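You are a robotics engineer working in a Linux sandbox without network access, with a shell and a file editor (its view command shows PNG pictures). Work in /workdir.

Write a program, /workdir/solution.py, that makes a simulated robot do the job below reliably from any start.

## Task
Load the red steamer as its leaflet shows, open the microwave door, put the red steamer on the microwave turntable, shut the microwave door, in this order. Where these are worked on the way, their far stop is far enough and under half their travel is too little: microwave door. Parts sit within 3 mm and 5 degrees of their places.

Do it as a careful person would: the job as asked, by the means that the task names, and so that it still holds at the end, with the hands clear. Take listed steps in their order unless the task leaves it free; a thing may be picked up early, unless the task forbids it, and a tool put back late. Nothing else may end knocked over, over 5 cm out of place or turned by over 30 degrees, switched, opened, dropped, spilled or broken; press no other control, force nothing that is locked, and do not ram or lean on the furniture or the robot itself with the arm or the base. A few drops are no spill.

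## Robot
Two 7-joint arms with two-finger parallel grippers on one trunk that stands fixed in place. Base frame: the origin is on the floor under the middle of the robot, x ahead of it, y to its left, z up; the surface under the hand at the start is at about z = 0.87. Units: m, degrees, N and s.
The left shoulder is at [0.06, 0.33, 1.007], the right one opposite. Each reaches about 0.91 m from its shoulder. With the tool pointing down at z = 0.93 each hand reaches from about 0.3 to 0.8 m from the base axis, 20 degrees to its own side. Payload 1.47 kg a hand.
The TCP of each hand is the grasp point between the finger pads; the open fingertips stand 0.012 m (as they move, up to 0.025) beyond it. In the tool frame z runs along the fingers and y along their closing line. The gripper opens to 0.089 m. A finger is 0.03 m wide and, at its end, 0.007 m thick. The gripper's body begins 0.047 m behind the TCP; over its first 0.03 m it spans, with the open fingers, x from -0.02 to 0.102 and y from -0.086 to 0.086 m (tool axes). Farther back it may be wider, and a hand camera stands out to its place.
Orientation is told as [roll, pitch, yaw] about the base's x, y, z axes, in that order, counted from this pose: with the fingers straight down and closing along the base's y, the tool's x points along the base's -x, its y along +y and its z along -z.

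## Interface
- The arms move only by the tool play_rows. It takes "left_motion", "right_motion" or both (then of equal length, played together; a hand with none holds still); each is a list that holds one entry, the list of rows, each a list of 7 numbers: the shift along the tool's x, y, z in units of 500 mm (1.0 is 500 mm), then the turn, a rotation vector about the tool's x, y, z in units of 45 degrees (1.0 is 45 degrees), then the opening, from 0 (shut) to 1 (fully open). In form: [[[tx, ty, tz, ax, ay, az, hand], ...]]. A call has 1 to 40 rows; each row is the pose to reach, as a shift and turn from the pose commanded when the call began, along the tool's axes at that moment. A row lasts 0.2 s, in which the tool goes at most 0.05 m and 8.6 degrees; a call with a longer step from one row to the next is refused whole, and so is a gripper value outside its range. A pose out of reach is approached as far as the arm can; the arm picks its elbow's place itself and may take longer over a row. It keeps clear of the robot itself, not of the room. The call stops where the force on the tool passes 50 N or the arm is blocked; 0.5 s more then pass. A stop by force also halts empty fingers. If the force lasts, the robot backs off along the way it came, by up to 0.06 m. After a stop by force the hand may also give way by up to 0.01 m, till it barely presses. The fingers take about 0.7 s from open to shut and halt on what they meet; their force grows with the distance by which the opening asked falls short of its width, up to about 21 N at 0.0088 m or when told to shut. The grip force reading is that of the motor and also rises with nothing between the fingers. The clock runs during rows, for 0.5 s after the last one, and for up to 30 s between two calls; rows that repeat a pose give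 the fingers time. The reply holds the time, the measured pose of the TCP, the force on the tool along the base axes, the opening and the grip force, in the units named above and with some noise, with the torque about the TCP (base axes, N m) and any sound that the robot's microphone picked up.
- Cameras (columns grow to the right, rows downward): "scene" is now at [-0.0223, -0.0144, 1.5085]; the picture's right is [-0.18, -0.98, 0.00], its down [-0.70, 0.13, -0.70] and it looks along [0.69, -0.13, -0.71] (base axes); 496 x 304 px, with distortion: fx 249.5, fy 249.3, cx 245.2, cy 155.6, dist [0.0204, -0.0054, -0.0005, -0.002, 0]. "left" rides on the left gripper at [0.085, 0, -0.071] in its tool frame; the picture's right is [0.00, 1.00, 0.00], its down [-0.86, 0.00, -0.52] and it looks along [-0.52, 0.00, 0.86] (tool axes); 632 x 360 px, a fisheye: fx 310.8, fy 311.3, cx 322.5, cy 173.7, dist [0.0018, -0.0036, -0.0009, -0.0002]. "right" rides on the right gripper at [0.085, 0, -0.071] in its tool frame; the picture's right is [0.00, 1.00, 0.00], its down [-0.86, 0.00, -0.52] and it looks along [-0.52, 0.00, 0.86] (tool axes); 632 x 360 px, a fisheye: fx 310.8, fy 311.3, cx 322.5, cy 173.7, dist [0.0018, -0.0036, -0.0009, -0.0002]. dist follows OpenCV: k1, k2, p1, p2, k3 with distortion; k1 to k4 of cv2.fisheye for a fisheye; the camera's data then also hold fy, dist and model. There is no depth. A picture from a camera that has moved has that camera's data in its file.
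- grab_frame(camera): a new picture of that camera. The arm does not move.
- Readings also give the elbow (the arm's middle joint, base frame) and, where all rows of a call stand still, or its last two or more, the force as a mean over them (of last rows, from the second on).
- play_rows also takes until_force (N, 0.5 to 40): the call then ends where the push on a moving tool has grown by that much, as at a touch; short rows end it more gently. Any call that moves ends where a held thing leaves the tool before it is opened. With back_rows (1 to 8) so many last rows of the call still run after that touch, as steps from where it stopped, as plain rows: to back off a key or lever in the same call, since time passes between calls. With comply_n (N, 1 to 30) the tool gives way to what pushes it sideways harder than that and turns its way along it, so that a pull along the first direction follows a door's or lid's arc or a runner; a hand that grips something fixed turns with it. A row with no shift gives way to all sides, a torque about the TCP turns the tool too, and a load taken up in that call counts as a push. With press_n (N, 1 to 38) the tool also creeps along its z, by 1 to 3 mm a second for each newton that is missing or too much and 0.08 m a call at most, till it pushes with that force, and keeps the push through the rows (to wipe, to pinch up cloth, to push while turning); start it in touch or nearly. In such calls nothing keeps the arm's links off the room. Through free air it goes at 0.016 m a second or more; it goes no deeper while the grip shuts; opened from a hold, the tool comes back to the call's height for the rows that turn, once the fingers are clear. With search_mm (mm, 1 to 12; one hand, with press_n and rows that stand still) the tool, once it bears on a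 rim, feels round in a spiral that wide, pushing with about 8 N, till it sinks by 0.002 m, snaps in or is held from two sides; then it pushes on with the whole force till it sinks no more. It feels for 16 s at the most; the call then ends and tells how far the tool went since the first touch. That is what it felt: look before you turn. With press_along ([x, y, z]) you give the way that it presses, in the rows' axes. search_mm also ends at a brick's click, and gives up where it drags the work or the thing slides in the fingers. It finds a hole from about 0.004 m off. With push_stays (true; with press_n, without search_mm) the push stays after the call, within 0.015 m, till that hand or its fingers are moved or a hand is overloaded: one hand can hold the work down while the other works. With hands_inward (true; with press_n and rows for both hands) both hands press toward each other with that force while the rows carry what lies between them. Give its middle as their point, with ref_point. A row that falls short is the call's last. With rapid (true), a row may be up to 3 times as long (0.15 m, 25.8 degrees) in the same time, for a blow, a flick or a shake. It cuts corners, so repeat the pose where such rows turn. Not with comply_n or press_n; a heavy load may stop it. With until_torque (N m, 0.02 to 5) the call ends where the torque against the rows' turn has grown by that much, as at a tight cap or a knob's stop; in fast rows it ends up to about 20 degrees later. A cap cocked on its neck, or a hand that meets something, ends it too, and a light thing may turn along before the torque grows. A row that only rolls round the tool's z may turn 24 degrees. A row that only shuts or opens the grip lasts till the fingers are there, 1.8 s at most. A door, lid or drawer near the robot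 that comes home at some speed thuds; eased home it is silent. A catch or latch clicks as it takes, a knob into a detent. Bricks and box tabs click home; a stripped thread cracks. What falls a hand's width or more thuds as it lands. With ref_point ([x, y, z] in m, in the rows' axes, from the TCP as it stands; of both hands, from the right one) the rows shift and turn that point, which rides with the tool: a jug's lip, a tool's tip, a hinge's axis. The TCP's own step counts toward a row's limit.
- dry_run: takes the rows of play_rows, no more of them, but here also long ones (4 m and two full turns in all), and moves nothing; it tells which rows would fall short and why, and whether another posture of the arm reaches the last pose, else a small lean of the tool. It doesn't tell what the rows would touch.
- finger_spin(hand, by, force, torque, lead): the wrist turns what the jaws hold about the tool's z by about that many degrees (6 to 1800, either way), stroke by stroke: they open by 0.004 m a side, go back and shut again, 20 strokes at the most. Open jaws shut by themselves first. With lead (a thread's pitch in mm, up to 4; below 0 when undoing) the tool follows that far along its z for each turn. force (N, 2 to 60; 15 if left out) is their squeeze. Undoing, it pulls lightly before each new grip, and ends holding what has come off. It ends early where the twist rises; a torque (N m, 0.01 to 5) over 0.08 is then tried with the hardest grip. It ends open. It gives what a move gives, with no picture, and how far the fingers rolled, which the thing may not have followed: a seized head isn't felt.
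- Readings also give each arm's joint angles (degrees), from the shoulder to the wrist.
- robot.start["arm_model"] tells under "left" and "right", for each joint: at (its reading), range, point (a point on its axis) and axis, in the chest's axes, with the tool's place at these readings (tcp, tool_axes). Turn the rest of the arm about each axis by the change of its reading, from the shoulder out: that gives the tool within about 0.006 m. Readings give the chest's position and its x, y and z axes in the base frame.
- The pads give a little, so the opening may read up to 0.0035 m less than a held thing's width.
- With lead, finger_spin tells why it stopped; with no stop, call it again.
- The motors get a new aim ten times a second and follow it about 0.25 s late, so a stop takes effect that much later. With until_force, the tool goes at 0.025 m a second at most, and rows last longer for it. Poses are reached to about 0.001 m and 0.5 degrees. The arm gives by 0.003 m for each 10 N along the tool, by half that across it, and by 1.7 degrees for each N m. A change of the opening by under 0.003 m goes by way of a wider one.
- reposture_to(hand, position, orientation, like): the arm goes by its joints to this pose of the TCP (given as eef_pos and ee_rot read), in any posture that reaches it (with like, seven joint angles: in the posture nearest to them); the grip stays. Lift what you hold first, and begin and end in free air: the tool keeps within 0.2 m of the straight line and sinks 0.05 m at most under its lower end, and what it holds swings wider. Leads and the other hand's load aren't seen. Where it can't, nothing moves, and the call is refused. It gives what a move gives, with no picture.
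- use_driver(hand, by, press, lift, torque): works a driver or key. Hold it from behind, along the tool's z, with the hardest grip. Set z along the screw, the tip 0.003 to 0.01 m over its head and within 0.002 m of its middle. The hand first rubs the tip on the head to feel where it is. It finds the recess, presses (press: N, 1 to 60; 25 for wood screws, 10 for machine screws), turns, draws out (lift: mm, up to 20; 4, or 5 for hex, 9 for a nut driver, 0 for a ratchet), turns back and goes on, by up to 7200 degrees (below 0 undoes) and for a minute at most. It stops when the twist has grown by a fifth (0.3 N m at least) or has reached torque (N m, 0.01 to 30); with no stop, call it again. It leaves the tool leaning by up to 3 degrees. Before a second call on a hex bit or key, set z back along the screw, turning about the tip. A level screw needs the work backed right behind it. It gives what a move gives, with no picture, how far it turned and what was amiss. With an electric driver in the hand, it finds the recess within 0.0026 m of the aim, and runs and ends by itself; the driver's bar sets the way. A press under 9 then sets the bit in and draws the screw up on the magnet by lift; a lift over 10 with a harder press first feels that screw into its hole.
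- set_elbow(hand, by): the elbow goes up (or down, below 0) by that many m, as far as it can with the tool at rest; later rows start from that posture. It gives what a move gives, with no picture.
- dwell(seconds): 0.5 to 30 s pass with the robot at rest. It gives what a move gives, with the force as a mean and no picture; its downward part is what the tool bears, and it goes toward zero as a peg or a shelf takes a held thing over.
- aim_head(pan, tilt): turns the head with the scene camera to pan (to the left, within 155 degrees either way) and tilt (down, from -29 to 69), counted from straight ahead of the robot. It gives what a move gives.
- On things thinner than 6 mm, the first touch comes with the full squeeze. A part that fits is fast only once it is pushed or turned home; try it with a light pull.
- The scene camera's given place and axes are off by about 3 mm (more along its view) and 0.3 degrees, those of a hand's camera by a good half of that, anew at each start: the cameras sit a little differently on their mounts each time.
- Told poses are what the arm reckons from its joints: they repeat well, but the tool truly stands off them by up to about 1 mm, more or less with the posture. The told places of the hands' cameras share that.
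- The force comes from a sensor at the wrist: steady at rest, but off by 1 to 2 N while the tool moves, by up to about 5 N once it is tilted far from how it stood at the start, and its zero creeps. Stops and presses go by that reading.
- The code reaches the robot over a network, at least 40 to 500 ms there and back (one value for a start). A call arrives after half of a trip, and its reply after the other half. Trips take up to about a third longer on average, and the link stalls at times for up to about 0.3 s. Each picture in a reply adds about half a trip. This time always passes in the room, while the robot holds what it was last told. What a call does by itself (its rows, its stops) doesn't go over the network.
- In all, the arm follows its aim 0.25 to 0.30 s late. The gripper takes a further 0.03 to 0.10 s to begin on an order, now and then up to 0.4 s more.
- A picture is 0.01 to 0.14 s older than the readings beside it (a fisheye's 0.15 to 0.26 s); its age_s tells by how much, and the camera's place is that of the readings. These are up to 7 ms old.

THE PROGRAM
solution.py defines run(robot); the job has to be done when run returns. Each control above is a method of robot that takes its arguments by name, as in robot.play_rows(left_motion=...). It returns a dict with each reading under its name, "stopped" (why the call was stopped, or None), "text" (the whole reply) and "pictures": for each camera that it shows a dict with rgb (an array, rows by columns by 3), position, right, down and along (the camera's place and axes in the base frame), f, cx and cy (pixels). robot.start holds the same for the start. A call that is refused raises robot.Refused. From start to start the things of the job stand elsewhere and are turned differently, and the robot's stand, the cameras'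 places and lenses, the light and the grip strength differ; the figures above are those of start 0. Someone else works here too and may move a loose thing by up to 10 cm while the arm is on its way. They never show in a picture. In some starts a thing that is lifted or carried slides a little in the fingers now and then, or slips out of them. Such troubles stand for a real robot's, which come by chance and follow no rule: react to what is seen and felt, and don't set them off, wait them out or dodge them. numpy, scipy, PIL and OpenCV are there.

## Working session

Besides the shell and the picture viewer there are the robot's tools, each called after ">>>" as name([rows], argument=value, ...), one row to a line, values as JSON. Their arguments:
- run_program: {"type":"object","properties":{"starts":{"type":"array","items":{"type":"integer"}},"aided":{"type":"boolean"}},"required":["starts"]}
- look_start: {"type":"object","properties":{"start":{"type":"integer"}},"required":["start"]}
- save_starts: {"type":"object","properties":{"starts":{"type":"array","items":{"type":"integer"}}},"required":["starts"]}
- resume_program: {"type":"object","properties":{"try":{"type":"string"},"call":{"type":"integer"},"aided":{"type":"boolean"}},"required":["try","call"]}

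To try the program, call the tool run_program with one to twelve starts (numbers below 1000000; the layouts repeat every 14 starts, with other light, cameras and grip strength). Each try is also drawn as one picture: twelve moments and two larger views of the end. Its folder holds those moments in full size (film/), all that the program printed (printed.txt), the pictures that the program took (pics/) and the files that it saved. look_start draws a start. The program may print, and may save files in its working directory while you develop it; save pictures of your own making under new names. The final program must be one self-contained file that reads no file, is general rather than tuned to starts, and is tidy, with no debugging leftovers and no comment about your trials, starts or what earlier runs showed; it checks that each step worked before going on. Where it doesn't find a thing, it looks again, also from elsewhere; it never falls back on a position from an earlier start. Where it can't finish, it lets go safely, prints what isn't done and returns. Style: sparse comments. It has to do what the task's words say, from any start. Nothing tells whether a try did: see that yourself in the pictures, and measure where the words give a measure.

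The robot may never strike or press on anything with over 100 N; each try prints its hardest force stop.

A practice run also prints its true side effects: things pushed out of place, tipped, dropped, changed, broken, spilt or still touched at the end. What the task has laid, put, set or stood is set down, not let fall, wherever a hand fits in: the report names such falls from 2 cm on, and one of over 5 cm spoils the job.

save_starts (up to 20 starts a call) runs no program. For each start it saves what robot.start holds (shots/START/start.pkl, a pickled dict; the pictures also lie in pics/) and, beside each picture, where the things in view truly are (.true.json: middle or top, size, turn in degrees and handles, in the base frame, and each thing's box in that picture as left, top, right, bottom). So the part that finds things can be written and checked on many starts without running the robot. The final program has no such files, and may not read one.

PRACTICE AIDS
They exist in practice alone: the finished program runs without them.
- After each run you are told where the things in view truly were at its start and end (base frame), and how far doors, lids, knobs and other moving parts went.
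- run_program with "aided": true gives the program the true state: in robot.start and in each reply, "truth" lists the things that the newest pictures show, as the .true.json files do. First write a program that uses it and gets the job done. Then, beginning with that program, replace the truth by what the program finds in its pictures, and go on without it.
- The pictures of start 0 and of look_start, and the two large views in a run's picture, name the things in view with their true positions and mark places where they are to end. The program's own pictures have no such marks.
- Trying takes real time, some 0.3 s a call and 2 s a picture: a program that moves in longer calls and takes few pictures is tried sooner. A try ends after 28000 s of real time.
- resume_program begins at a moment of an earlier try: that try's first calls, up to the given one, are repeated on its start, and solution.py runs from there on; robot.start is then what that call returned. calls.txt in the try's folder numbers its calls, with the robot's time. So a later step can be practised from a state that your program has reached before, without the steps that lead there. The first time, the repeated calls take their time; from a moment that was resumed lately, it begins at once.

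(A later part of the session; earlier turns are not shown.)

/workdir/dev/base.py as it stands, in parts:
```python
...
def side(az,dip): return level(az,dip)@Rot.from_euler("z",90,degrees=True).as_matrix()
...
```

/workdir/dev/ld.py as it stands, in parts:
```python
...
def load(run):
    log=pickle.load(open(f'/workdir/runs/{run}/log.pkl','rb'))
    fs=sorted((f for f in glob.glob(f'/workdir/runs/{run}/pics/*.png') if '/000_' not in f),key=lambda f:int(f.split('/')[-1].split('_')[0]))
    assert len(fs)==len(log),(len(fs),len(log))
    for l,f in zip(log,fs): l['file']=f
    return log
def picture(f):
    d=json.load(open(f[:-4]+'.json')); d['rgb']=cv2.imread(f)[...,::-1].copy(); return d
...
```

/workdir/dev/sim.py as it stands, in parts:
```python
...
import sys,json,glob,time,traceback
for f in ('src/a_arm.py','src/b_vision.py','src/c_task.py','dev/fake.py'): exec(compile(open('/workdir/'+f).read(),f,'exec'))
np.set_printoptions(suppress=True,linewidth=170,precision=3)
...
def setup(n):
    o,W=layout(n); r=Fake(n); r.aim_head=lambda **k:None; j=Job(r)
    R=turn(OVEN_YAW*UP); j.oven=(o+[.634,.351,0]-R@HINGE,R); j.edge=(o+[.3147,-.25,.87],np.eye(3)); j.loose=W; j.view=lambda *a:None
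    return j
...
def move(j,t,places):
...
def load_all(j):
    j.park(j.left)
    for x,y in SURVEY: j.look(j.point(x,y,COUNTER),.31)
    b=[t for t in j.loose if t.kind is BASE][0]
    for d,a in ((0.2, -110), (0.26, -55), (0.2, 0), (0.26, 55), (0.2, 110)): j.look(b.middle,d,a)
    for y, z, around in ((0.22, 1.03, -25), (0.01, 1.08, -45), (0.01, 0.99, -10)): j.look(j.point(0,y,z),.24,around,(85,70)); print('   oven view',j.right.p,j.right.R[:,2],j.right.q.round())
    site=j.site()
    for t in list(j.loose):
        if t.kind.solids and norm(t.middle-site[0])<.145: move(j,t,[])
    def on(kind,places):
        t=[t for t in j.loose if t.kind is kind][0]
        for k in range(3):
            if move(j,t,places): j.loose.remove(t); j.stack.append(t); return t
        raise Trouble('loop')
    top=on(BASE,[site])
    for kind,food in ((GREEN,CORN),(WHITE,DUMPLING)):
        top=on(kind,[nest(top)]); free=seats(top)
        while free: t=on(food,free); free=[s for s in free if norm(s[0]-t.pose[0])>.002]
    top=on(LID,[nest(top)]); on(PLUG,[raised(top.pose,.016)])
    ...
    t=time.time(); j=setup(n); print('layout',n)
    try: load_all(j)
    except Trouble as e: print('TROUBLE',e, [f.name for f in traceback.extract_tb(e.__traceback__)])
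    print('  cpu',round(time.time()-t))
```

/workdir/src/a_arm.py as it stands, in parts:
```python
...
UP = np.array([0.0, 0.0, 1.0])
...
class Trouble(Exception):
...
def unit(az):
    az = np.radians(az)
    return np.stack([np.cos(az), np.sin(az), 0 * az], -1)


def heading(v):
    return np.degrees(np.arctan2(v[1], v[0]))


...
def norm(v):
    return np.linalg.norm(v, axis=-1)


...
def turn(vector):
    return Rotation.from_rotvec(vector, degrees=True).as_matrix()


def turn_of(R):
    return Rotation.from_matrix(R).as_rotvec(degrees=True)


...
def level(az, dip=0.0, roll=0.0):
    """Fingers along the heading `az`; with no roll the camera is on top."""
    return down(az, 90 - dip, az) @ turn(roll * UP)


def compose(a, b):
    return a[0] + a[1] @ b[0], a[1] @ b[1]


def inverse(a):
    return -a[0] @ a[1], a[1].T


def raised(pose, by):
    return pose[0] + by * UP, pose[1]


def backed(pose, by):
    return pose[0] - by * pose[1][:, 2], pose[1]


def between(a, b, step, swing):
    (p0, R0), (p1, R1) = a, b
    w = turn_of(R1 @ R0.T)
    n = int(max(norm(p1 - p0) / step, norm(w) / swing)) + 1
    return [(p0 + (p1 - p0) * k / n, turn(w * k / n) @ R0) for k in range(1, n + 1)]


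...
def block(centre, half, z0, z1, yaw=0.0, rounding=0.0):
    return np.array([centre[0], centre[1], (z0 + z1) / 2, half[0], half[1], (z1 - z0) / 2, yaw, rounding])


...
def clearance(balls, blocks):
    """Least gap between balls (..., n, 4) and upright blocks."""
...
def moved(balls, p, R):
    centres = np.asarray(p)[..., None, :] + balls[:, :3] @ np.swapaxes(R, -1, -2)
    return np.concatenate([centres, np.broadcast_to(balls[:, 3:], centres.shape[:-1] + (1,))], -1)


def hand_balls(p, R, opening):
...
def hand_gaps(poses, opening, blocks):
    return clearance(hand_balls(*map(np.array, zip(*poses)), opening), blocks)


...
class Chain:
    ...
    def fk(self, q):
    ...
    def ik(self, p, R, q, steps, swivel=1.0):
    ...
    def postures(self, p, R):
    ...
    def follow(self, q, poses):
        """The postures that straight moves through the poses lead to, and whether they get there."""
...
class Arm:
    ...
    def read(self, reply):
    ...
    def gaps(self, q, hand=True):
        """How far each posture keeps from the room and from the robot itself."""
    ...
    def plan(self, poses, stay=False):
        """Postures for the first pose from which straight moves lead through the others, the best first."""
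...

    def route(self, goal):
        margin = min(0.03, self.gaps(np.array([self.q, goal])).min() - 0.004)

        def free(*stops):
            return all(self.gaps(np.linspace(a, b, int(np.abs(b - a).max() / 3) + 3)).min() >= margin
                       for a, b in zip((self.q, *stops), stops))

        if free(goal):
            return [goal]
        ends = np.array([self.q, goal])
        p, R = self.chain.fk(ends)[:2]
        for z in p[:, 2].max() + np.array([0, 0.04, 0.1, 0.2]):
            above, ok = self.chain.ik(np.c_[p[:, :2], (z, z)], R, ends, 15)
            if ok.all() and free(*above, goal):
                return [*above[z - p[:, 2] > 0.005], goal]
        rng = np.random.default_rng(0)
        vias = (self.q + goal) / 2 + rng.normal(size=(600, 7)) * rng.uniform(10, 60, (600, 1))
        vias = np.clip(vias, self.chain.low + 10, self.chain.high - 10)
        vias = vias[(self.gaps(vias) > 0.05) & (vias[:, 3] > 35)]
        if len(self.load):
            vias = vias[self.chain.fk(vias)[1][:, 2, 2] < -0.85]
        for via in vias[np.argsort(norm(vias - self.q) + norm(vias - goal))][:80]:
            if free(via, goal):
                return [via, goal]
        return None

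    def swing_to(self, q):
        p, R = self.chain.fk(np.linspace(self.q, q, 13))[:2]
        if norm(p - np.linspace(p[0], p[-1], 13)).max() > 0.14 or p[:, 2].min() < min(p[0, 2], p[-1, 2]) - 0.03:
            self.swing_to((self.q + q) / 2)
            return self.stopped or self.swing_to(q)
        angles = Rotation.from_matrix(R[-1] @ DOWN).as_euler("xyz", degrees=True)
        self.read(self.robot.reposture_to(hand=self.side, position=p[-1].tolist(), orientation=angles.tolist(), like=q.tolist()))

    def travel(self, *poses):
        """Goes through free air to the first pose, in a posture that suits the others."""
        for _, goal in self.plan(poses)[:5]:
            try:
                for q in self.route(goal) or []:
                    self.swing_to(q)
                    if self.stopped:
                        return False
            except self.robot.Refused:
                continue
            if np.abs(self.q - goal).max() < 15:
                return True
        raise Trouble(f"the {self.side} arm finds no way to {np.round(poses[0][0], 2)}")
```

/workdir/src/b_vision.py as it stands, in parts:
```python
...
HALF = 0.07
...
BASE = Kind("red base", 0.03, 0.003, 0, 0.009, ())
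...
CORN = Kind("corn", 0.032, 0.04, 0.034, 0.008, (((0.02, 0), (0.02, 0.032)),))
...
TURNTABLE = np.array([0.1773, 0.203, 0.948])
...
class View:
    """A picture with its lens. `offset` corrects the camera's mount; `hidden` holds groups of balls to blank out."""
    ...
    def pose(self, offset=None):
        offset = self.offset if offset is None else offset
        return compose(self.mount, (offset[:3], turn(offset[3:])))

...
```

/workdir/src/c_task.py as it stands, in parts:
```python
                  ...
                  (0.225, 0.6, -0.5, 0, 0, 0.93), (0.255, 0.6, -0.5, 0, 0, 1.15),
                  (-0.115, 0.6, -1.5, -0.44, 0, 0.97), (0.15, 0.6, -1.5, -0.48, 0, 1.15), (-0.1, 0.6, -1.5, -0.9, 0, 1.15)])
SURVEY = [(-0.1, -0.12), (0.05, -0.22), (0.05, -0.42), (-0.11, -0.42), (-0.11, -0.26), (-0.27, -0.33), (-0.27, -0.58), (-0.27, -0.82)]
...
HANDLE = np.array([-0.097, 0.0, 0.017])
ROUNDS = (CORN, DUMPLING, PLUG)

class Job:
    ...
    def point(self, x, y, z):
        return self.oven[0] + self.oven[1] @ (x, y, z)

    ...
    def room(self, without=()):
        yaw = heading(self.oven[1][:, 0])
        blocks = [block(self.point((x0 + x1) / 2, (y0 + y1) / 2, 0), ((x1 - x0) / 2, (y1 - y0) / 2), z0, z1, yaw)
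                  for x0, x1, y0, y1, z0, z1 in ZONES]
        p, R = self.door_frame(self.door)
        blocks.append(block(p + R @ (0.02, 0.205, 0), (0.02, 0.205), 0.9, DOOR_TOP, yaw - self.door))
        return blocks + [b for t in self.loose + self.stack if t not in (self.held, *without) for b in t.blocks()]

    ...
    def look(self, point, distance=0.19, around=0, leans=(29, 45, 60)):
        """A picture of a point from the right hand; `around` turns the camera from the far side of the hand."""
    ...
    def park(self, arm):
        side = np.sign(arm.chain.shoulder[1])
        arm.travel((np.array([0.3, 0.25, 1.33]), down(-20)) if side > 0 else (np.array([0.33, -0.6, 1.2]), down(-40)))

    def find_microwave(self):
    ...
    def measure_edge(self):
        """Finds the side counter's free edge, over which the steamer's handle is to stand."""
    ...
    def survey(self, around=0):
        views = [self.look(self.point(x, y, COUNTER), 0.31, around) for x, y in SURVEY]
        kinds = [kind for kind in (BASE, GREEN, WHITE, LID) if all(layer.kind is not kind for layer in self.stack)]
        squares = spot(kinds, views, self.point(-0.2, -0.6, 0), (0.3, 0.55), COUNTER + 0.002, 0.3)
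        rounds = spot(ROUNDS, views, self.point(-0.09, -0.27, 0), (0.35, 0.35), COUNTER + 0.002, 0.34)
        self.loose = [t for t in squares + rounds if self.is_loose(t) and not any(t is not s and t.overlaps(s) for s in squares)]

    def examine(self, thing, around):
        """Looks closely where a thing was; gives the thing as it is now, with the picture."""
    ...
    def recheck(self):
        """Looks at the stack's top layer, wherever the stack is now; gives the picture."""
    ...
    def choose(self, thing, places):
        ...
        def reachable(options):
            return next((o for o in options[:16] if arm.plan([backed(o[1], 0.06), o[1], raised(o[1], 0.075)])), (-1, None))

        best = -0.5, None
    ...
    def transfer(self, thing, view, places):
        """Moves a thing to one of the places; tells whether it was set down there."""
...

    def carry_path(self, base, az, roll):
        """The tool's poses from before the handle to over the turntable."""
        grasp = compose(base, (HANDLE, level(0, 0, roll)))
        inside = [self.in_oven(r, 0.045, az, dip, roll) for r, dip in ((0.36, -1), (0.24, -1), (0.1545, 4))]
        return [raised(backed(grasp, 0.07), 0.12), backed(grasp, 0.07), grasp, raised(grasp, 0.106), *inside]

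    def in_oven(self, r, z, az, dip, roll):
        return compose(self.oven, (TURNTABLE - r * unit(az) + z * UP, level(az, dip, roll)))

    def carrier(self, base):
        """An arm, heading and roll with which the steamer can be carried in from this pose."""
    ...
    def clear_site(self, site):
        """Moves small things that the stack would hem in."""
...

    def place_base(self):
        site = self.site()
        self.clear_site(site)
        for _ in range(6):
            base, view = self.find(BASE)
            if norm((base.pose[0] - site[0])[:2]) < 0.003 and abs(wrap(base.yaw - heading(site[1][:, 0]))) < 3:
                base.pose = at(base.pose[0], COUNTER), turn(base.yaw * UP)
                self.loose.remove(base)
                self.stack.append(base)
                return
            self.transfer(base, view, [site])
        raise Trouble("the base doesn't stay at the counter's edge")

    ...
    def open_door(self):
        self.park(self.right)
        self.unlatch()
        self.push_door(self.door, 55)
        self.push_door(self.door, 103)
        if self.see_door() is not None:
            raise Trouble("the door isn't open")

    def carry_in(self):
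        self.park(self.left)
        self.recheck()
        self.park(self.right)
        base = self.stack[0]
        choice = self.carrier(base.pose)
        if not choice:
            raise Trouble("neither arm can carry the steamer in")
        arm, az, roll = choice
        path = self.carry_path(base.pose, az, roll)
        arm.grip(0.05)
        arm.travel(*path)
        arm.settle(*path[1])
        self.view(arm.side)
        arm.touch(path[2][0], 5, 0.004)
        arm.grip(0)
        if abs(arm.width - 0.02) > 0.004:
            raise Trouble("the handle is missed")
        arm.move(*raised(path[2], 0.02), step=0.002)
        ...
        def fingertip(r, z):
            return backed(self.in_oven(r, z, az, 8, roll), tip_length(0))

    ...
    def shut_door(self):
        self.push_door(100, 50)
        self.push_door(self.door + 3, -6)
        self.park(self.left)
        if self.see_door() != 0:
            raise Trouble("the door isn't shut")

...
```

```bash
cd /workdir && cat > dev/t.py <<'E'
import sys; __name__='x'; exec(open('/workdir/dev/sim.py').read())
for n in map(int,sys.argv[1:]):
    j=setup(n); j.loose=[]; j.park(j.left); j.park(j.right); j.door=100; print('layout',n,j.oven[0]-[.6147,-.046,0])
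    for dx in (-.04,-.02,0.01):
        for yaw in (-90,-75,-60):
            inset = HALF * np.cos(np.radians(yaw + 90)) - 0.015 * np.sin(np.radians(yaw + 90)) - 0.003
            base=compose(j.edge,(np.array([dx,-inset,0]),turn(yaw*UP))); out=[]
            for arm, roll, az in itertools.product((j.right, j.left), (90, -90), (25,15, 0, -15)):
                path=j.carry_path(base,az,roll); way=between(path[3],path[4],.02,5)
                g=hand_gaps(way,.03,j.room()).min()
                if g<.005: continue
                r=arm.plan(path)
                if r:
                    hold=inverse((HANDLE,level(0,0,roll))); B=moved(np.array([(x,y,.05,.005) for x in (-.065,0,.065) for y in (-.065,0,.065)]),*hold)
                    lg=clearance(moved(B,*map(np.array,zip(*way[:-2]))),[block(j.point(.2,-.03,0),(.2,.065),0,2)]).min()
                    out.append(f"{arm.side[0]}{roll}/{az}:{r[0][0]:.3f},{lg:.3f}")
            print(' ',dx,yaw,*out)
E
export OMP_NUM_THREADS=1 OPENBLAS_NUM_THREADS=1; (python3 dev/t.py 0 3 7 > /tmp/a 2>&1 &  python3 dev/t.py 9 10 > /tmp/b 2>&1; wait; cat /tmp/a /tmp/b)
```

```text
layout 0 [ 0. -0.  0.]
  -0.04 -90 r90/25:0.084,-0.013 r90/15:0.080,0.014 r90/0:0.090,0.059 r-90/25:0.084,-0.013 r-90/15:0.080,0.014 r-90/0:0.090,0.059
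  -0.04 -75 r90/25:0.054,-0.008 r90/15:0.051,0.019 r90/0:0.071,0.061 r-90/25:0.054,-0.008 r-90/15:0.051,0.019 r-90/0:0.071,0.061
  -0.04 -60
  -0.02 -90 r90/25:0.092,-0.015 r90/15:0.088,0.012 r90/0:0.091,0.054 r-90/25:0.092,-0.015 r-90/15:0.088,0.012 r-90/0:0.091,0.054
  -0.02 -75 r90/25:0.067,-0.010 r90/15:0.063,0.017 r90/0:0.081,0.058 r-90/25:0.067,-0.010 r-90/15:0.063,0.017 r-90/0:0.081,0.058
  -0.02 -60
  0.01 -90 r90/25:0.092,-0.017 r90/15:0.092,0.009 r90/0:0.091,0.044 r-90/25:0.093,-0.017 r-90/15:0.093,0.009 r-90/0:0.091,0.044
  0.01 -75 r90/25:0.086,-0.013 r90/15:0.080,0.014 r90/0:0.090,0.054 r-90/25:0.086,-0.013 r-90/15:0.080,0.014 r-90/0:0.090,0.054
  0.01 -60 r90/25:0.022,-0.008 r90/15:0.049,0.018 r90/0:0.050,0.056 r-90/25:0.022,-0.008 r-90/15:0.049,0.018 r-90/0:0.050,0.056 l90/25:0.042,-0.008 l90/15:0.042,0.018 l90/0:0.037,0.056 l-90/25:0.042,-0.008 l-90/15:0.042,0.018 l-90/0:0.037,0.056
layout 3 [0.  0.1 0. ]
  -0.04 -90 r90/25:0.089,-0.013 r90/15:0.072,0.014 r-90/25:0.089,-0.013 r-90/15:0.073,0.014
  -0.04 -75 r90/25:0.060,-0.008 r90/15:0.061,0.019 r-90/25:0.061,-0.008 r-90/15:0.061,0.019
  -0.04 -60
  -0.02 -90 r90/25:0.091,-0.015 r90/15:0.079,0.012 r-90/25:0.091,-0.015 r-90/15:0.079,0.012
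  -0.02 -75 r90/25:0.071,-0.010 r90/15:0.074,0.017 r-90/25:0.071,-0.010 r-90/15:0.074,0.017
  -0.02 -60
  0.01 -90 r90/25:0.091,-0.017 r90/15:0.087,0.009 r-90/25:0.091,-0.017 r-90/15:0.087,0.009
  0.01 -75 r90/25:0.087,-0.013 r90/15:0.090,0.014 r-90/25:0.087,-0.013 r-90/15:0.090,0.014
  0.01 -60 r90/25:0.052,-0.008 r90/15:0.060,0.018 r-90/25:0.053,-0.008 r-90/15:0.060,0.018
layout 7 [0.05 0.15 0.  ]
  -0.04 -90 r90/25:0.090,-0.013 r90/15:0.069,0.014 r-90/25:0.091,-0.013 r-90/15:0.069,0.014 l90/-15:0.039,0.070
  -0.04 -75 r90/25:0.054,-0.008 r90/15:0.051,0.019 r-90/25:0.054,-0.008 r-90/15:0.055,0.019
  -0.04 -60
  -0.02 -90 r90/25:0.090,-0.015 r90/15:0.076,0.012 r-90/25:0.090,-0.015 r-90/15:0.077,0.012 l90/-15:0.047,0.064
  -0.02 -75 r90/25:0.066,-0.010 r90/15:0.064,0.017 r-90/25:0.067,-0.010 r-90/15:0.067,0.017
  -0.02 -60
  0.01 -90 r90/25:0.090,-0.017 r90/15:0.087,0.009 r-90/25:0.090,-0.017 r-90/15:0.087,0.009 l90/-15:0.060,0.053
  0.01 -75 r90/25:0.085,-0.013 r90/15:0.081,0.014 r-90/25:0.085,-0.013 r-90/15:0.081,0.014 l90/-15:0.032,0.061
  0.01 -60
layout 9 [ 0.  -0.1  0. ]
  -0.04 -90 r90/15:0.077,0.014 r90/0:0.077,0.059 r90/-15:0.073,0.070 r-90/15:0.092,0.014 r-90/0:0.087,0.059 l90/15:0.029,0.014 l90/0:0.049,0.059 l-90/15:0.029,0.014 l-90/0:0.049,0.059
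  -0.04 -75 r-90/15:0.073,0.019 r-90/0:0.064,0.061 l-90/0:0.034,0.061
  -0.04 -60
  -0.02 -90 r90/15:0.092,0.012 r90/0:0.092,0.054 r90/-15:0.073,0.064 r-90/15:0.092,0.012 r-90/0:0.093,0.054 l90/15:0.031,0.012 l90/0:0.052,0.054 l-90/15:0.031,0.012 l-90/0:0.052,0.054
  -0.02 -75 r-90/15:0.085,0.017 r-90/0:0.075,0.058 l-90/0:0.044,0.058
  -0.02 -60
  0.01 -90 r90/15:0.092,0.009 r90/0:0.092,0.044 r90/-15:0.073,0.053 r-90/15:0.093,0.009 r-90/0:0.093,0.044
  0.01 -75 r90/15:0.070,0.014 r90/0:0.071,0.054 r90/-15:0.070,0.061 r-90/15:0.092,0.014 r-90/0:0.088,0.054 l90/0:0.046,0.054 l-90/0:0.046,0.054
  0.01 -60 l-90/25:0.053,-0.008 l-90/15:0.053,0.018 l-90/0:0.053,0.056
layout 10 [0.05 0.05 0.  ]
  -0.04 -90 r90/25:0.093,-0.013 r90/15:0.093,0.014 r90/0:0.081,0.059 r-90/25:0.093,-0.013 r-90/15:0.093,0.014 r-90/0:0.082,0.059 l90/-15:0.038,0.070
  -0.04 -75 r90/25:0.091,-0.008 r90/15:0.091,0.019 r90/0:0.083,0.061 r-90/25:0.091,-0.008 r-90/15:0.091,0.019 r-90/0:0.084,0.061
  -0.04 -60 r90/25:0.051,-0.002 r90/15:0.053,0.022 r90/0:0.053,0.062 r-90/25:0.051,-0.002 r-90/15:0.053,0.022 r-90/0:0.053,0.062 l90/25:0.052,-0.002 l90/15:0.052,0.022 l90/0:0.031,0.062 l-90/25:0.052,-0.002 l-90/15:0.052,0.022 l-90/0:0.031,0.062
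  -0.02 -90 r90/25:0.093,-0.015 r90/15:0.092,0.012 r90/0:0.085,0.054 r-90/25:0.093,-0.015 r-90/15:0.093,0.012 r-90/0:0.086,0.054 l90/-15:0.042,0.064
  -0.02 -75 r90/25:0.092,-0.010 r90/15:0.091,0.017 r90/0:0.087,0.058 r-90/25:0.092,-0.010 r-90/15:0.092,0.017 r-90/0:0.087,0.058 l90/-15:0.034,0.072
  -0.02 -60 r90/25:0.066,-0.005 r90/15:0.067,0.020 r90/0:0.068,0.060 r-90/25:0.066,-0.005 r-90/15:0.068,0.020 r-90/0:0.068,0.060
  0.01 -90 r90/25:0.093,-0.017 r90/15:0.092,0.009 r90/0:0.090,0.044 r-90/25:0.093,-0.017 r-90/15:0.093,0.009 r-90/0:0.090,0.044 l90/-15:0.044,0.053
  0.01 -75 r90/25:0.091,-0.013 r90/15:0.091,0.014 r90/0:0.091,0.054 r-90/25:0.092,-0.013 r-90/15:0.092,0.014 r-90/0:0.092,0.054 l90/-15:0.038,0.061
  0.01 -60 r90/25:0.088,-0.008 r90/15:0.088,0.018 r90/0:0.088,0.056 r-90/25:0.088,-0.008 r-90/15:0.088,0.018 r-90/0:0.088,0.056
```

```bash
cd /workdir && python3 - <<'E'
s=open('src/c_task.py').read()
a=s.index("    def carry_path("); b=s.index("    def place_base(")
s=s[:a]+'''    def clear_round(self, site, gap):
        """Moves aside small things that stand too close to the stack's place."""
        for _ in range(6):
            close = [t for t in self.loose if t.kind.solids and np.abs((t.middle - site[0]) @ site[1]).max() < HALF + t.radius + gap]
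            if not close:
                return
            thing, view = self.examine(close[0], 0)
            if thing:
                self.transfer(thing, view, [])

'''+s[b:]
s=s.replace('''        site = self.site()
        self.clear_site(site)
''','''        """Stands the base with its handle out over the counter's edge, so that fingers fit above and below it."""
        site = compose(self.edge, (np.array([-0.015, -0.063, 0.0]), turn(-90 * UP)))
        self.clear_round(site, 0.01)
''').replace('''                self.stack.append(base)
                return
''','''                self.stack.append(base)
                return self.clear_round(site, 0.055)
''')
s=s.replace('''    def carry_in(self):
        self.park(self.left)
        self.recheck()
        self.park(self.right)
        base = self.stack[0]
        choice = self.carrier(base.pose)
        if not choice:
            raise Trouble("neither arm can carry the steamer in")
        arm, az, roll = choice
        path = self.carry_path(base.pose, az, roll)
''','''    def in_oven(self, r, z, dip):
        """The tool lying on its side, pointing at the turntable's middle from r away and z above."""
        return compose(self.oven, (TURNTABLE - r * unit(ENTRY) + z * UP, level(ENTRY, dip, 90)))

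    def carry_in(self):
        arm = self.right
        self.park(self.left)
        self.recheck()
        grasp = compose(self.stack[0].pose, (HANDLE, level(0, 0, 90)))
        path = [raised(backed(grasp, 0.07), 0.12), backed(grasp, 0.07), grasp, raised(grasp, 0.106)]
        path += [self.in_oven(r, 0.045, dip) for r, dip in ((0.36, -1), (0.24, -1), (0.1545, 4))]
''').replace("self.in_oven(r, z, az, 8, roll)","self.in_oven(r, z, 8)").replace("ROUNDS = (","ENTRY = 15\nROUNDS = (")
s=s.replace("(-0.115, 0.6, -1.5, -0.44, 0, 0.97), (0.15,","(-0.115, -0.028, -0.6, -0.437, 0, 0.97), (-0.115, 0.6, -1.5, -0.58, 0, 0.97), (-0.03, 0.2, -0.6, -0.47, 0, 0.895),\n                  (0.15,")
open('src/c_task.py','w').write(s)
s=open('dev/sim.py').read()
s=s.replace("site=j.site()\n","site=compose(j.edge, (np.array([-0.015, -0.063, 0.0]), turn(-90 * UP)))\n")
blk='''    for t in list(j.loose):
        if t.kind.solids and norm(t.middle-site[0])<.145: move(j,t,[])
'''
s=s.replace(blk,"").replace("    top=on(BASE,[site])\n","    top=on(BASE,[site])\n"+blk.replace("norm(t.middle-site[0])<.145","np.abs(t.middle-site[0]).max()<HALF+t.radius+.055"))
s=s.replace("    try: load_all(j)\n","""    try:
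        load_all(j); seq=iter([18,None,0]); j.see_door=lambda:next(seq); j.open_door(); print('  door',j.door); j.recheck=lambda:j.look(j.stack[-1].middle)
        g=j.right.grip; j.right.grip=lambda w:g(w or .02); j.carry_in(); j.shut_door(); print('  door',j.door)
""")
open('dev/sim.py','w').write(s)
E
export OMP_NUM_THREADS=1 OPENBLAS_NUM_THREADS=1; (python3 dev/sim.py 0 7 12 1 2 3 4 > /tmp/a 2>&1 &  python3 dev/sim.py 9 10 13 5 6 8 11 > /tmp/b 2>&1; wait; cat /tmp/a /tmp/b | grep -v "oven view" | grep -v "plug direct.*lean 0")
```

```text
layout 0
   corn direct [ 0.74  -0.422  0.886] lean 12 gaps 0.0376 0.0062 yaw -1 -45 cpu 0.9
  door 100.0
  door 0.0
  cpu 9
layout 7
   corn direct [ 0.792 -0.087  0.886] lean 24 gaps 0.029 0.0057 yaw 14 -45 cpu 0.4
   dumpling direct [ 0.751 -0.269  0.885] lean 12 gaps 0.0544 0.008 yaw 1 -45 cpu 0.8
  door 100.0
  door 0.0
  cpu 10
layout 12
   vent plug spare0 [ 0.43  -0.336  0.883] lean 30 gaps 0.0218 0.0409 yaw 180 30 cpu 0.1
  door 100.0
  door 0.0
  cpu 10
layout 1
  door 100.0
  door 0.0
  cpu 10
layout 2
   corn direct [ 0.737 -0.47   0.886] lean 12 gaps 0.0061 0.0062 yaw -6 45 cpu 0.9
   corn direct [ 0.748 -0.238  0.886] lean 12 gaps 0.0198 0.0062 yaw 1 -45 cpu 0.8
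TROUBLE the right arm finds no way to [ 0.33 -0.34  1.05] ['<module>', 'load_all', 'on', 'move', 'travel']
  cpu 9
layout 3
TROUBLE the right arm finds no way to [ 0.27 -0.24  1.05] ['<module>', 'load_all', 'on', 'move', 'travel']
  cpu 7
layout 4
   corn direct [ 0.724 -0.371  0.886] lean 12 gaps 0.0318 0.0062 yaw 2 45 cpu 1.0
   corn direct [ 0.738 -0.226  0.886] lean 12 gaps 0.0113 0.0062 yaw 9 135 cpu 0.9
  door 100.0
  door 0.0
  cpu 13
layout 9
   corn direct [ 0.745 -0.545  0.886] lean 12 gaps 0.0314 0.0062 yaw -19 45 cpu 0.3
   dumpling direct [ 0.751 -0.318  0.885] lean 12 gaps 0.0161 0.008 yaw 26 -45 cpu 0.8
   lid direct [ 0.316 -1.038  0.878] lean 24 gaps 0.1297 0.0176 yaw -30 -30 cpu 0.3
  door 100.0
  door 0.0
  cpu 11
layout 10
   corn direct [ 0.767 -0.254  0.886] lean 12 gaps 0.0613 0.0062 yaw 9 -45 cpu 0.4
  door 100.0
  door 0.0
  cpu 13
layout 13
TROUBLE the right arm finds no way to [ 0.27 -0.24  1.05] ['<module>', 'load_all', 'on', 'move', 'travel']
  cpu 7
layout 5
   corn direct [ 0.753 -0.215  0.886] lean 12 gaps 0.0252 0.0062 yaw 8 -45 cpu 0.5
  door 100.0
  door 0.0
  cpu 10
layout 6
   corn direct [ 0.743 -0.26   0.886] lean 12 gaps 0.0227 0.0062 yaw 4 -45 cpu 0.9
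  door 100.0
  door 0.0
  cpu 10
layout 8
   corn direct [ 0.73  -0.106  0.886] lean 24 gaps 0.0141 0.0075 yaw 37 225 cpu 0.4
   corn direct [ 0.75  -0.309  0.886] lean 12 gaps 0.028 0.0062 yaw 7 135 cpu 0.8
  door 100.0
  door 0.0
  cpu 10
layout 11
   corn direct [ 0.756 -0.309  0.886] lean 12 gaps 0.0216 0.0062 yaw -2 135 cpu 0.8
   vent plug direct [ 0.723 -0.453  0.883] lean 12 gaps 0.0295 0.0021 yaw -5 0 cpu 0.4
  door 100.0
  door 0.0
  cpu 10
```

```bash
cd /workdir && cat > dev/t.py <<'E'
import sys; __name__='x'; exec(open('/workdir/dev/sim.py').read())
for n in map(int,sys.argv[1:]):
    j=setup(n)
    try: load_all(j)
    except Trouble as e:
        tb=e.__traceback__
        while tb.tb_next: tb=tb.tb_next
        P=tb.tb_frame.f_locals['poses']; A=j.right; print(n,j.held.kind.name,P[0][0],heading(P[0][1][:,1])+90,P[0][1][:,2],A.q.round()); print(A.plan(P)); q=A.chain.postures(*P[0]); print(q.round()); print(A.chain.follow(q,P)[1])
E
python3 dev/t.py 2 3
```

```text
   oven view [0.49  0.135 1.081] [ 0.951  0.296 -0.087] [ 68.  27.   0. 110.  62. -61. -36.]
   oven view [0.49  0.002 1.131] [ 0.952 -0.293 -0.087] [ 62.  -0.   0. 121. -91.  78. 121.]
   oven view [ 0.491 -0.076  1.041] [ 0.948  0.307 -0.087] [  36.  -19.    0.  151. -151.   40.  159.]
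   corn direct [ 0.737 -0.47   0.886] lean 12 gaps 0.0061 0.0062 yaw -6 45 cpu 0.8
   corn direct [ 0.748 -0.238  0.886] lean 12 gaps 0.0198 0.0062 yaw 1 -45 cpu 0.8
2 dumpling [ 0.33  -0.343  1.053] -45.00000000000003 [ 0.  0. -1.] [ 1. 47.  0. 47. -0. 86. -3.]
[(np.float64(0.09364797159886253), array([ -2.793, -41.512,   0.   , 137.941,   0.007,  83.57 ,  42.195])), (np.float64(0.08830548463545203), array([ 74.398, -68.875, -40.   , 133.813, -38.435, 105.439,  90.628]))]
[[-80. -69.  40. 134.  39. 106.  -6.]
 [ -3. -42.   0. 138.   0.  84.  42.]
 [ 74. -69. -40. 134. -38. 105.  91.]]
[ True  True  True]
   oven view [0.494 0.224 1.081] [ 0.921  0.38  -0.087] [  60.   18.    0.  104. -119.   45.  132.]
   oven view [0.486 0.086 1.131] [ 0.982 -0.166 -0.087] [ 66.   8.   0. 112. -93.  75. 119.]
   oven view [0.497 0.008 1.041] [ 0.9    0.427 -0.087] [  43.   -9.    0.  141. -153.   40.  160.]
3 dumpling [ 0.27  -0.243  1.053] 44.99999999999998 [ 0.  0. -1.] [ 6. 47. -0. 49.  0. 85. -4.]
[(np.float64(0.0936242865432091), array([ 22.571, -50.791,   0.   , 142.531,   0.008,  88.263, -22.435]))]
[[ 23. -51.   0. 143.   0.  88. -22.]]
[ True]
```

```bash
cd /workdir && python3 - <<'E'
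s=open('src/a_arm.py').read()
a=s.index("    def route("); b=s.index("    def swing_to(")
s=s[:a]+'''    def detours(self, goal):
        yield []
        line = np.linspace(self.q, goal, 5)
        p, R = self.chain.fk(line)[:2]
        for z in max(p[0, 2], p[-1, 2]) + np.array([0.01, 0.05, 0.1, 0.2]):
            above, ok = self.chain.ik(np.c_[p[:, :2], [z] * 5], R, line, 15)
            yield from (above[k] for k in ([2], [0], [4], [1, 3], [0, 4]) if ok[k].all())
        rng = np.random.default_rng(0)
        vias = line[2] + rng.normal(size=(600, 7)) * rng.uniform(10, 60, (600, 1))
        vias = np.clip(vias, self.chain.low + 10, self.chain.high - 10)
        vias = vias[(self.gaps(vias) > 0.05) & (vias[:, 3] > 35)]
        if len(self.load):
            vias = vias[self.chain.fk(vias)[1][:, 2, 2] < -0.7]
        yield from vias[np.argsort(norm(vias - self.q) + norm(vias - goal))][:60, None]

    def route(self, goal):
        """Postures that lead to the goal well clear of everything."""
        margin = min(0.03, self.gaps(np.array([self.q, goal])).min() - 0.004)
        best = min(margin, 0.008), []
        for vias in self.detours(goal):
            stops = [*vias, goal]
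            gap = min(self.gaps(np.linspace(a, b, int(np.abs(b - a).max() / 3) + 3)).min() for a, b in zip([self.q] + stops, stops))
            if gap >= margin:
                return stops
            if gap > best[0]:
                best = gap, stops
        return best[1]

'''+s[b:]
s=s.replace("for q in self.route(goal) or []:","for q in self.route(goal):")
open('src/a_arm.py','w').write(s)
E
cat > dev/wrap.py <<'E'


import pickle, time, sys, traceback
class Logged:
    def __init__(s, robot):
        s._r=robot; s.start=robot.start; s.Refused=robot.Refused; s.log=[]
    def __getattr__(s, name):
        def call(**kw):
            where=[f.name for f in traceback.extract_stack()[:-1] if f.filename==call.__code__.co_filename and f.name[0]!="<" and f.name!="run"]
            try: r=getattr(s._r,name)(**kw)
            except s.Refused as e: s.log.append((name,where,kw,str(e))); raise
            s.log.append((name,where,kw,{k:({c:{a:b for a,b in p.items() if a!="rgb"} for c,p in v.items()} if k=="pictures" else v) for k,v in r.items()}))
            return r
        return call
_run=run
def run(robot):
    L=Logged(robot); t=time.process_time()
    try: _run(L)
    except Exception: print(traceback.format_exc()[-500:])
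    finally: pickle.dump((dict(robot.start),L.log),open("log.pkl","wb"))
E
cat > dev/build.sh <<'E'
cd /workdir; cat src/a_arm.py src/b_vision.py src/c_task.py "$@" > solution.py; mkdir -p dev/ver; cp solution.py dev/ver/$(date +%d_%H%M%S).py; python3 -m py_compile solution.py; wc -l solution.py
E
export OMP_NUM_THREADS=1 OPENBLAS_NUM_THREADS=1; (python3 dev/sim.py 2 3 > /tmp/a 2>&1 &  python3 dev/sim.py 13 7 > /tmp/b 2>&1; wait; cat /tmp/a /tmp/b | grep -v "oven view" | grep -v "direct"); sh dev/build.sh dev/wrap.py
cat > dev/t.py <<'E'
import sys; __name__='x'; exec(open('/workdir/dev/sim.py').read()); sys.path.insert(0,'dev'); from ld import *
log=load('019_start7'); j=setup(7); j.loose=[]
def fingers(p,R,w):
    b=hand_balls(p,R,w)+[0,0,0,.002]
    return [b[k+i:k+j] for k in (0,17) for i,j in ((0,11),(10,12),(11,13))]
def view(l): return View(picture(l['file']),np.zeros(6),fingers(l['p'],l['R'],l['width']))
it=iter([l for l in log if l['tag']=='survey']+[l for l in log if l['tag']=='find red steamer lid']*2); j.look=lambda *a:view(next(it)); t=time.time(); j.survey(); print(time.time()-t)
for t in j.loose: print(t.kind.name,t.middle,round(t.yaw))
for tag,kind in (('find red steamer',BASE),('find corn piece',CORN)):
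    it=iter([l for l in log if l['tag']==tag]); t0=time.time(); t,v=j.examine([t for t in j.loose if t.kind is kind][0],0); print(t and t.pose[0],len(j.loose),time.time()-t0)
it=iter([l for l in log if l['tag']=='calib'][2:]); j.measure_edge(); print(j.edge[0],turn_of(j.edge[1]))
del j.view; j.find_microwave(); print(j.oven)
E
python3 dev/t.py
```

```text
layout 2
  door 100.0
  door 0.0
  cpu 16
layout 3
TROUBLE the right arm finds no way to [ 0.27 -0.24  1.05] ['<module>', 'load_all', 'on', 'move', 'travel']
  cpu 9
layout 13
TROUBLE the right arm finds no way to [ 0.27 -0.24  1.05] ['<module>', 'load_all', 'on', 'move', 'travel']
  cpu 10
layout 7
  door 100.0
  door 0.0
  cpu 13
1261 solution.py
9.713656425476074
red base [ 0.379 -0.242  0.887] 0
lid [ 0.371 -0.766  0.876] 2
green basket [ 0.365 -0.426  0.897] 0
white basket [ 0.367 -0.594  0.897] 0
corn [ 0.742 -0.332  0.888] 0
corn [ 0.793 -0.088  0.888] 0
corn [ 0.732 -0.203  0.888] 0
corn [ 0.683 -0.126  0.888] 0
dumpling [ 0.561 -0.104  0.887] 0
dumpling [ 0.751 -0.272  0.887] 0
dumpling [ 0.606 -0.268  0.887] 0
dumpling [ 0.572 -0.193  0.887] 0
vent plug [ 0.501 -0.267  0.885] 0
[ 0.378 -0.241  0.869] 13 0.2564377784729004
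None 12 0.5526280403137207
[ 0.365 -0.102  0.87 ] [ 0.    0.   -0.06]
(array([0.658, 0.107, 0.   ]), array([[ 0.999,  0.035,  0.   ],
       [-0.035,  0.999,  0.   ],
       [ 0.   ,  0.   ,  1.   ]]))
```

```bash
cd /workdir && cat > dev/t.py <<'E'
import sys; __name__='x'; exec(open('/workdir/dev/sim.py').read())
for n in map(int,sys.argv[1:]):
    j=setup(n)
    try: load_all(j)
    except Trouble as e:
        tb=e.__traceback__
        while tb.tb_next: tb=tb.tb_next
        P=tb.tb_frame.f_locals['poses']; A=j.right; g=A.plan(P)[0][1]; print(A.p,A.q)
        for v in list(A.detours(g))[:12]:
            st=[A.q,*v,g]; print([ (A.gaps(np.linspace(a,b,12))*1000).round() for a,b in zip(st,st[1:])])
E
python3 dev/t.py 3 | tail -14
```

```text
   oven view [0.497 0.008 1.041] [ 0.9    0.427 -0.087] [  43.   -9.    0.  141. -153.   40.  160.]
[ 0.73  -0.265  0.97 ] [ 5.543 46.551 -0.    48.588  0.004 84.856 -4.465]
[array([ 15., -16.,  11.,  51.,  95., 109., 112., 112.,  90.,  78.,  67.,  41.])]
[array([ 15.,  -0.,  -9.,  -5.,  10.,  29.,  50.,  72.,  94., 112., 109., 108.]), array([108., 111.,  96.,  83.,  71.,  63.,  60.,  60.,  64.,  59.,  51.,  41.])]
[array([ 15., -16.,  11.,  51.,  94., 109., 112., 117.,  96.,  85.,  75.,  50.]), array([50., 49., 48., 47., 46., 46., 45., 44., 43., 43., 42., 41.])]
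[array([ 15.,   5.,  -5., -12., -15., -14.,  -8.,   1.,  11.,  20.,  30.,  40.]), array([ 40.,  61.,  83., 106., 110., 107., 109., 113.,  94.,  74.,  56.,  41.]), array([41., 42., 43., 46., 50., 54., 55., 53., 50., 47., 44., 41.])]
[array([ 15.,  -4., -14.,  -7.,  11.,  30.,  51.,  72.,  95., 112., 109., 108.]), array([108., 112., 120., 106.,  94.,  85.,  78.,  74.,  74.,  65.,  54.,  41.])]
[array([ 15., -18.,  10.,  50.,  93., 110., 114., 136., 122., 115., 107.,  86.]), array([86., 82., 78., 74., 69., 65., 61., 57., 53., 49., 45., 41.])]
[array([ 15.,   2., -11., -21., -24., -17.,  -8.,   1.,  10.,  20.,  30.,  40.]), array([ 40.,  61.,  75.,  85.,  98., 110., 111., 117., 127., 110.,  95.,  81.]), array([81., 78., 76., 74., 74., 74., 70., 65., 60., 54., 47., 41.])]
[array([ 15.,  -8., -20.,  -8.,  10.,  30.,  51.,  72.,  84.,  88.,  99., 116.]), array([116., 120., 128., 139., 127., 114., 103.,  94.,  88.,  75.,  58.,  41.])]
[array([ 15., -20.,   9.,  47.,  83.,  96., 118., 141., 153., 152., 149., 128.]), array([128., 125., 118., 109., 100.,  92.,  83.,  75.,  66.,  58.,  49.,  41.])]
[array([ 15.,  -3., -20., -33., -28., -20., -11.,  -2.,   8.,  18.,  27.,  21.]), array([ 21.,  29.,  31.,  43.,  62.,  85., 109., 134., 142., 151., 146., 131.]), array([131., 124., 117., 111., 105., 100.,  92.,  82.,  73.,  62.,  52.,  41.])]
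[array([ 15., -15., -28., -12.,   6.,  25.,  34.,  31.,  30.,  47.,  73., 100.]), array([100., 121., 143., 154., 151., 152., 156., 147., 127., 102.,  72.,  41.])]
[array([ 15., -24.,   5.,  41.,  61.,  71., 108., 155., 151., 155., 155., 151.]), array([151., 155., 159., 162., 153., 143., 133., 115.,  96.,  78.,  59.,  41.])]
```

```bash
cd /workdir && python3 - <<'E'
s=open('src/a_arm.py').read()
s=s.replace('''        for z in max(p[0, 2], p[-1, 2]) + np.array([0.01, 0.05, 0.1, 0.2]):
            above, ok = self.chain.ik(np.c_[p[:, :2], [z] * 5], R, line, 15)
''','''        for rise, lean in itertools.product((0.01, 0.05, 0.1, 0.2), (0, 25)):
            p[:, 2] = max(ends) + rise
            above, ok = self.chain.ik(p, turn(lean * unit(heading((p - self.chain.shoulder).T) - 90)) @ R, line, 15)
''').replace("        p, R = self.chain.fk(line)[:2]\n","        p, R = self.chain.fk(line)[:2]\n        ends = p[0, 2], p[-1, 2]\n")
open('src/a_arm.py','w').write(s)
s=open('src/c_task.py').read()
s=s.replace('''            return next((o for o in options[:16] if arm.plan([backed(o[1], 0.06), o[1], raised(o[1], 0.075)])), (-1, None))
''','''            for merit, tool in options[:16]:
                for ease, _ in arm.plan([backed(tool, 0.06), tool, raised(tool, 0.075)]):
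                    return merit + 0.3 * min(ease - 0.08, 0), tool
            return -1, None
''')
open('src/c_task.py','w').write(s)
E
export OMP_NUM_THREADS=1 OPENBLAS_NUM_THREADS=1; (python3 dev/sim.py 2 3 0 > /tmp/a 2>&1 &  python3 dev/sim.py 13 7 9 > /tmp/b 2>&1; wait; cat /tmp/a /tmp/b | grep -v "oven view" | grep -v "direct"); sh dev/build.sh dev/wrap.py
```

```text
layout 2
  door 100.0
  door 0.0
  cpu 15
layout 3
  door 100.0
  door 0.0
  cpu 14
layout 0
  door 100.0
  door 0.0
  cpu 13
layout 13
  door 100.0
  door 0.0
  cpu 15
layout 7
  door 100.0
  door 0.0
  cpu 12
layout 9
  door 100.0
  door 0.0
  cpu 14
1266 solution.py
```

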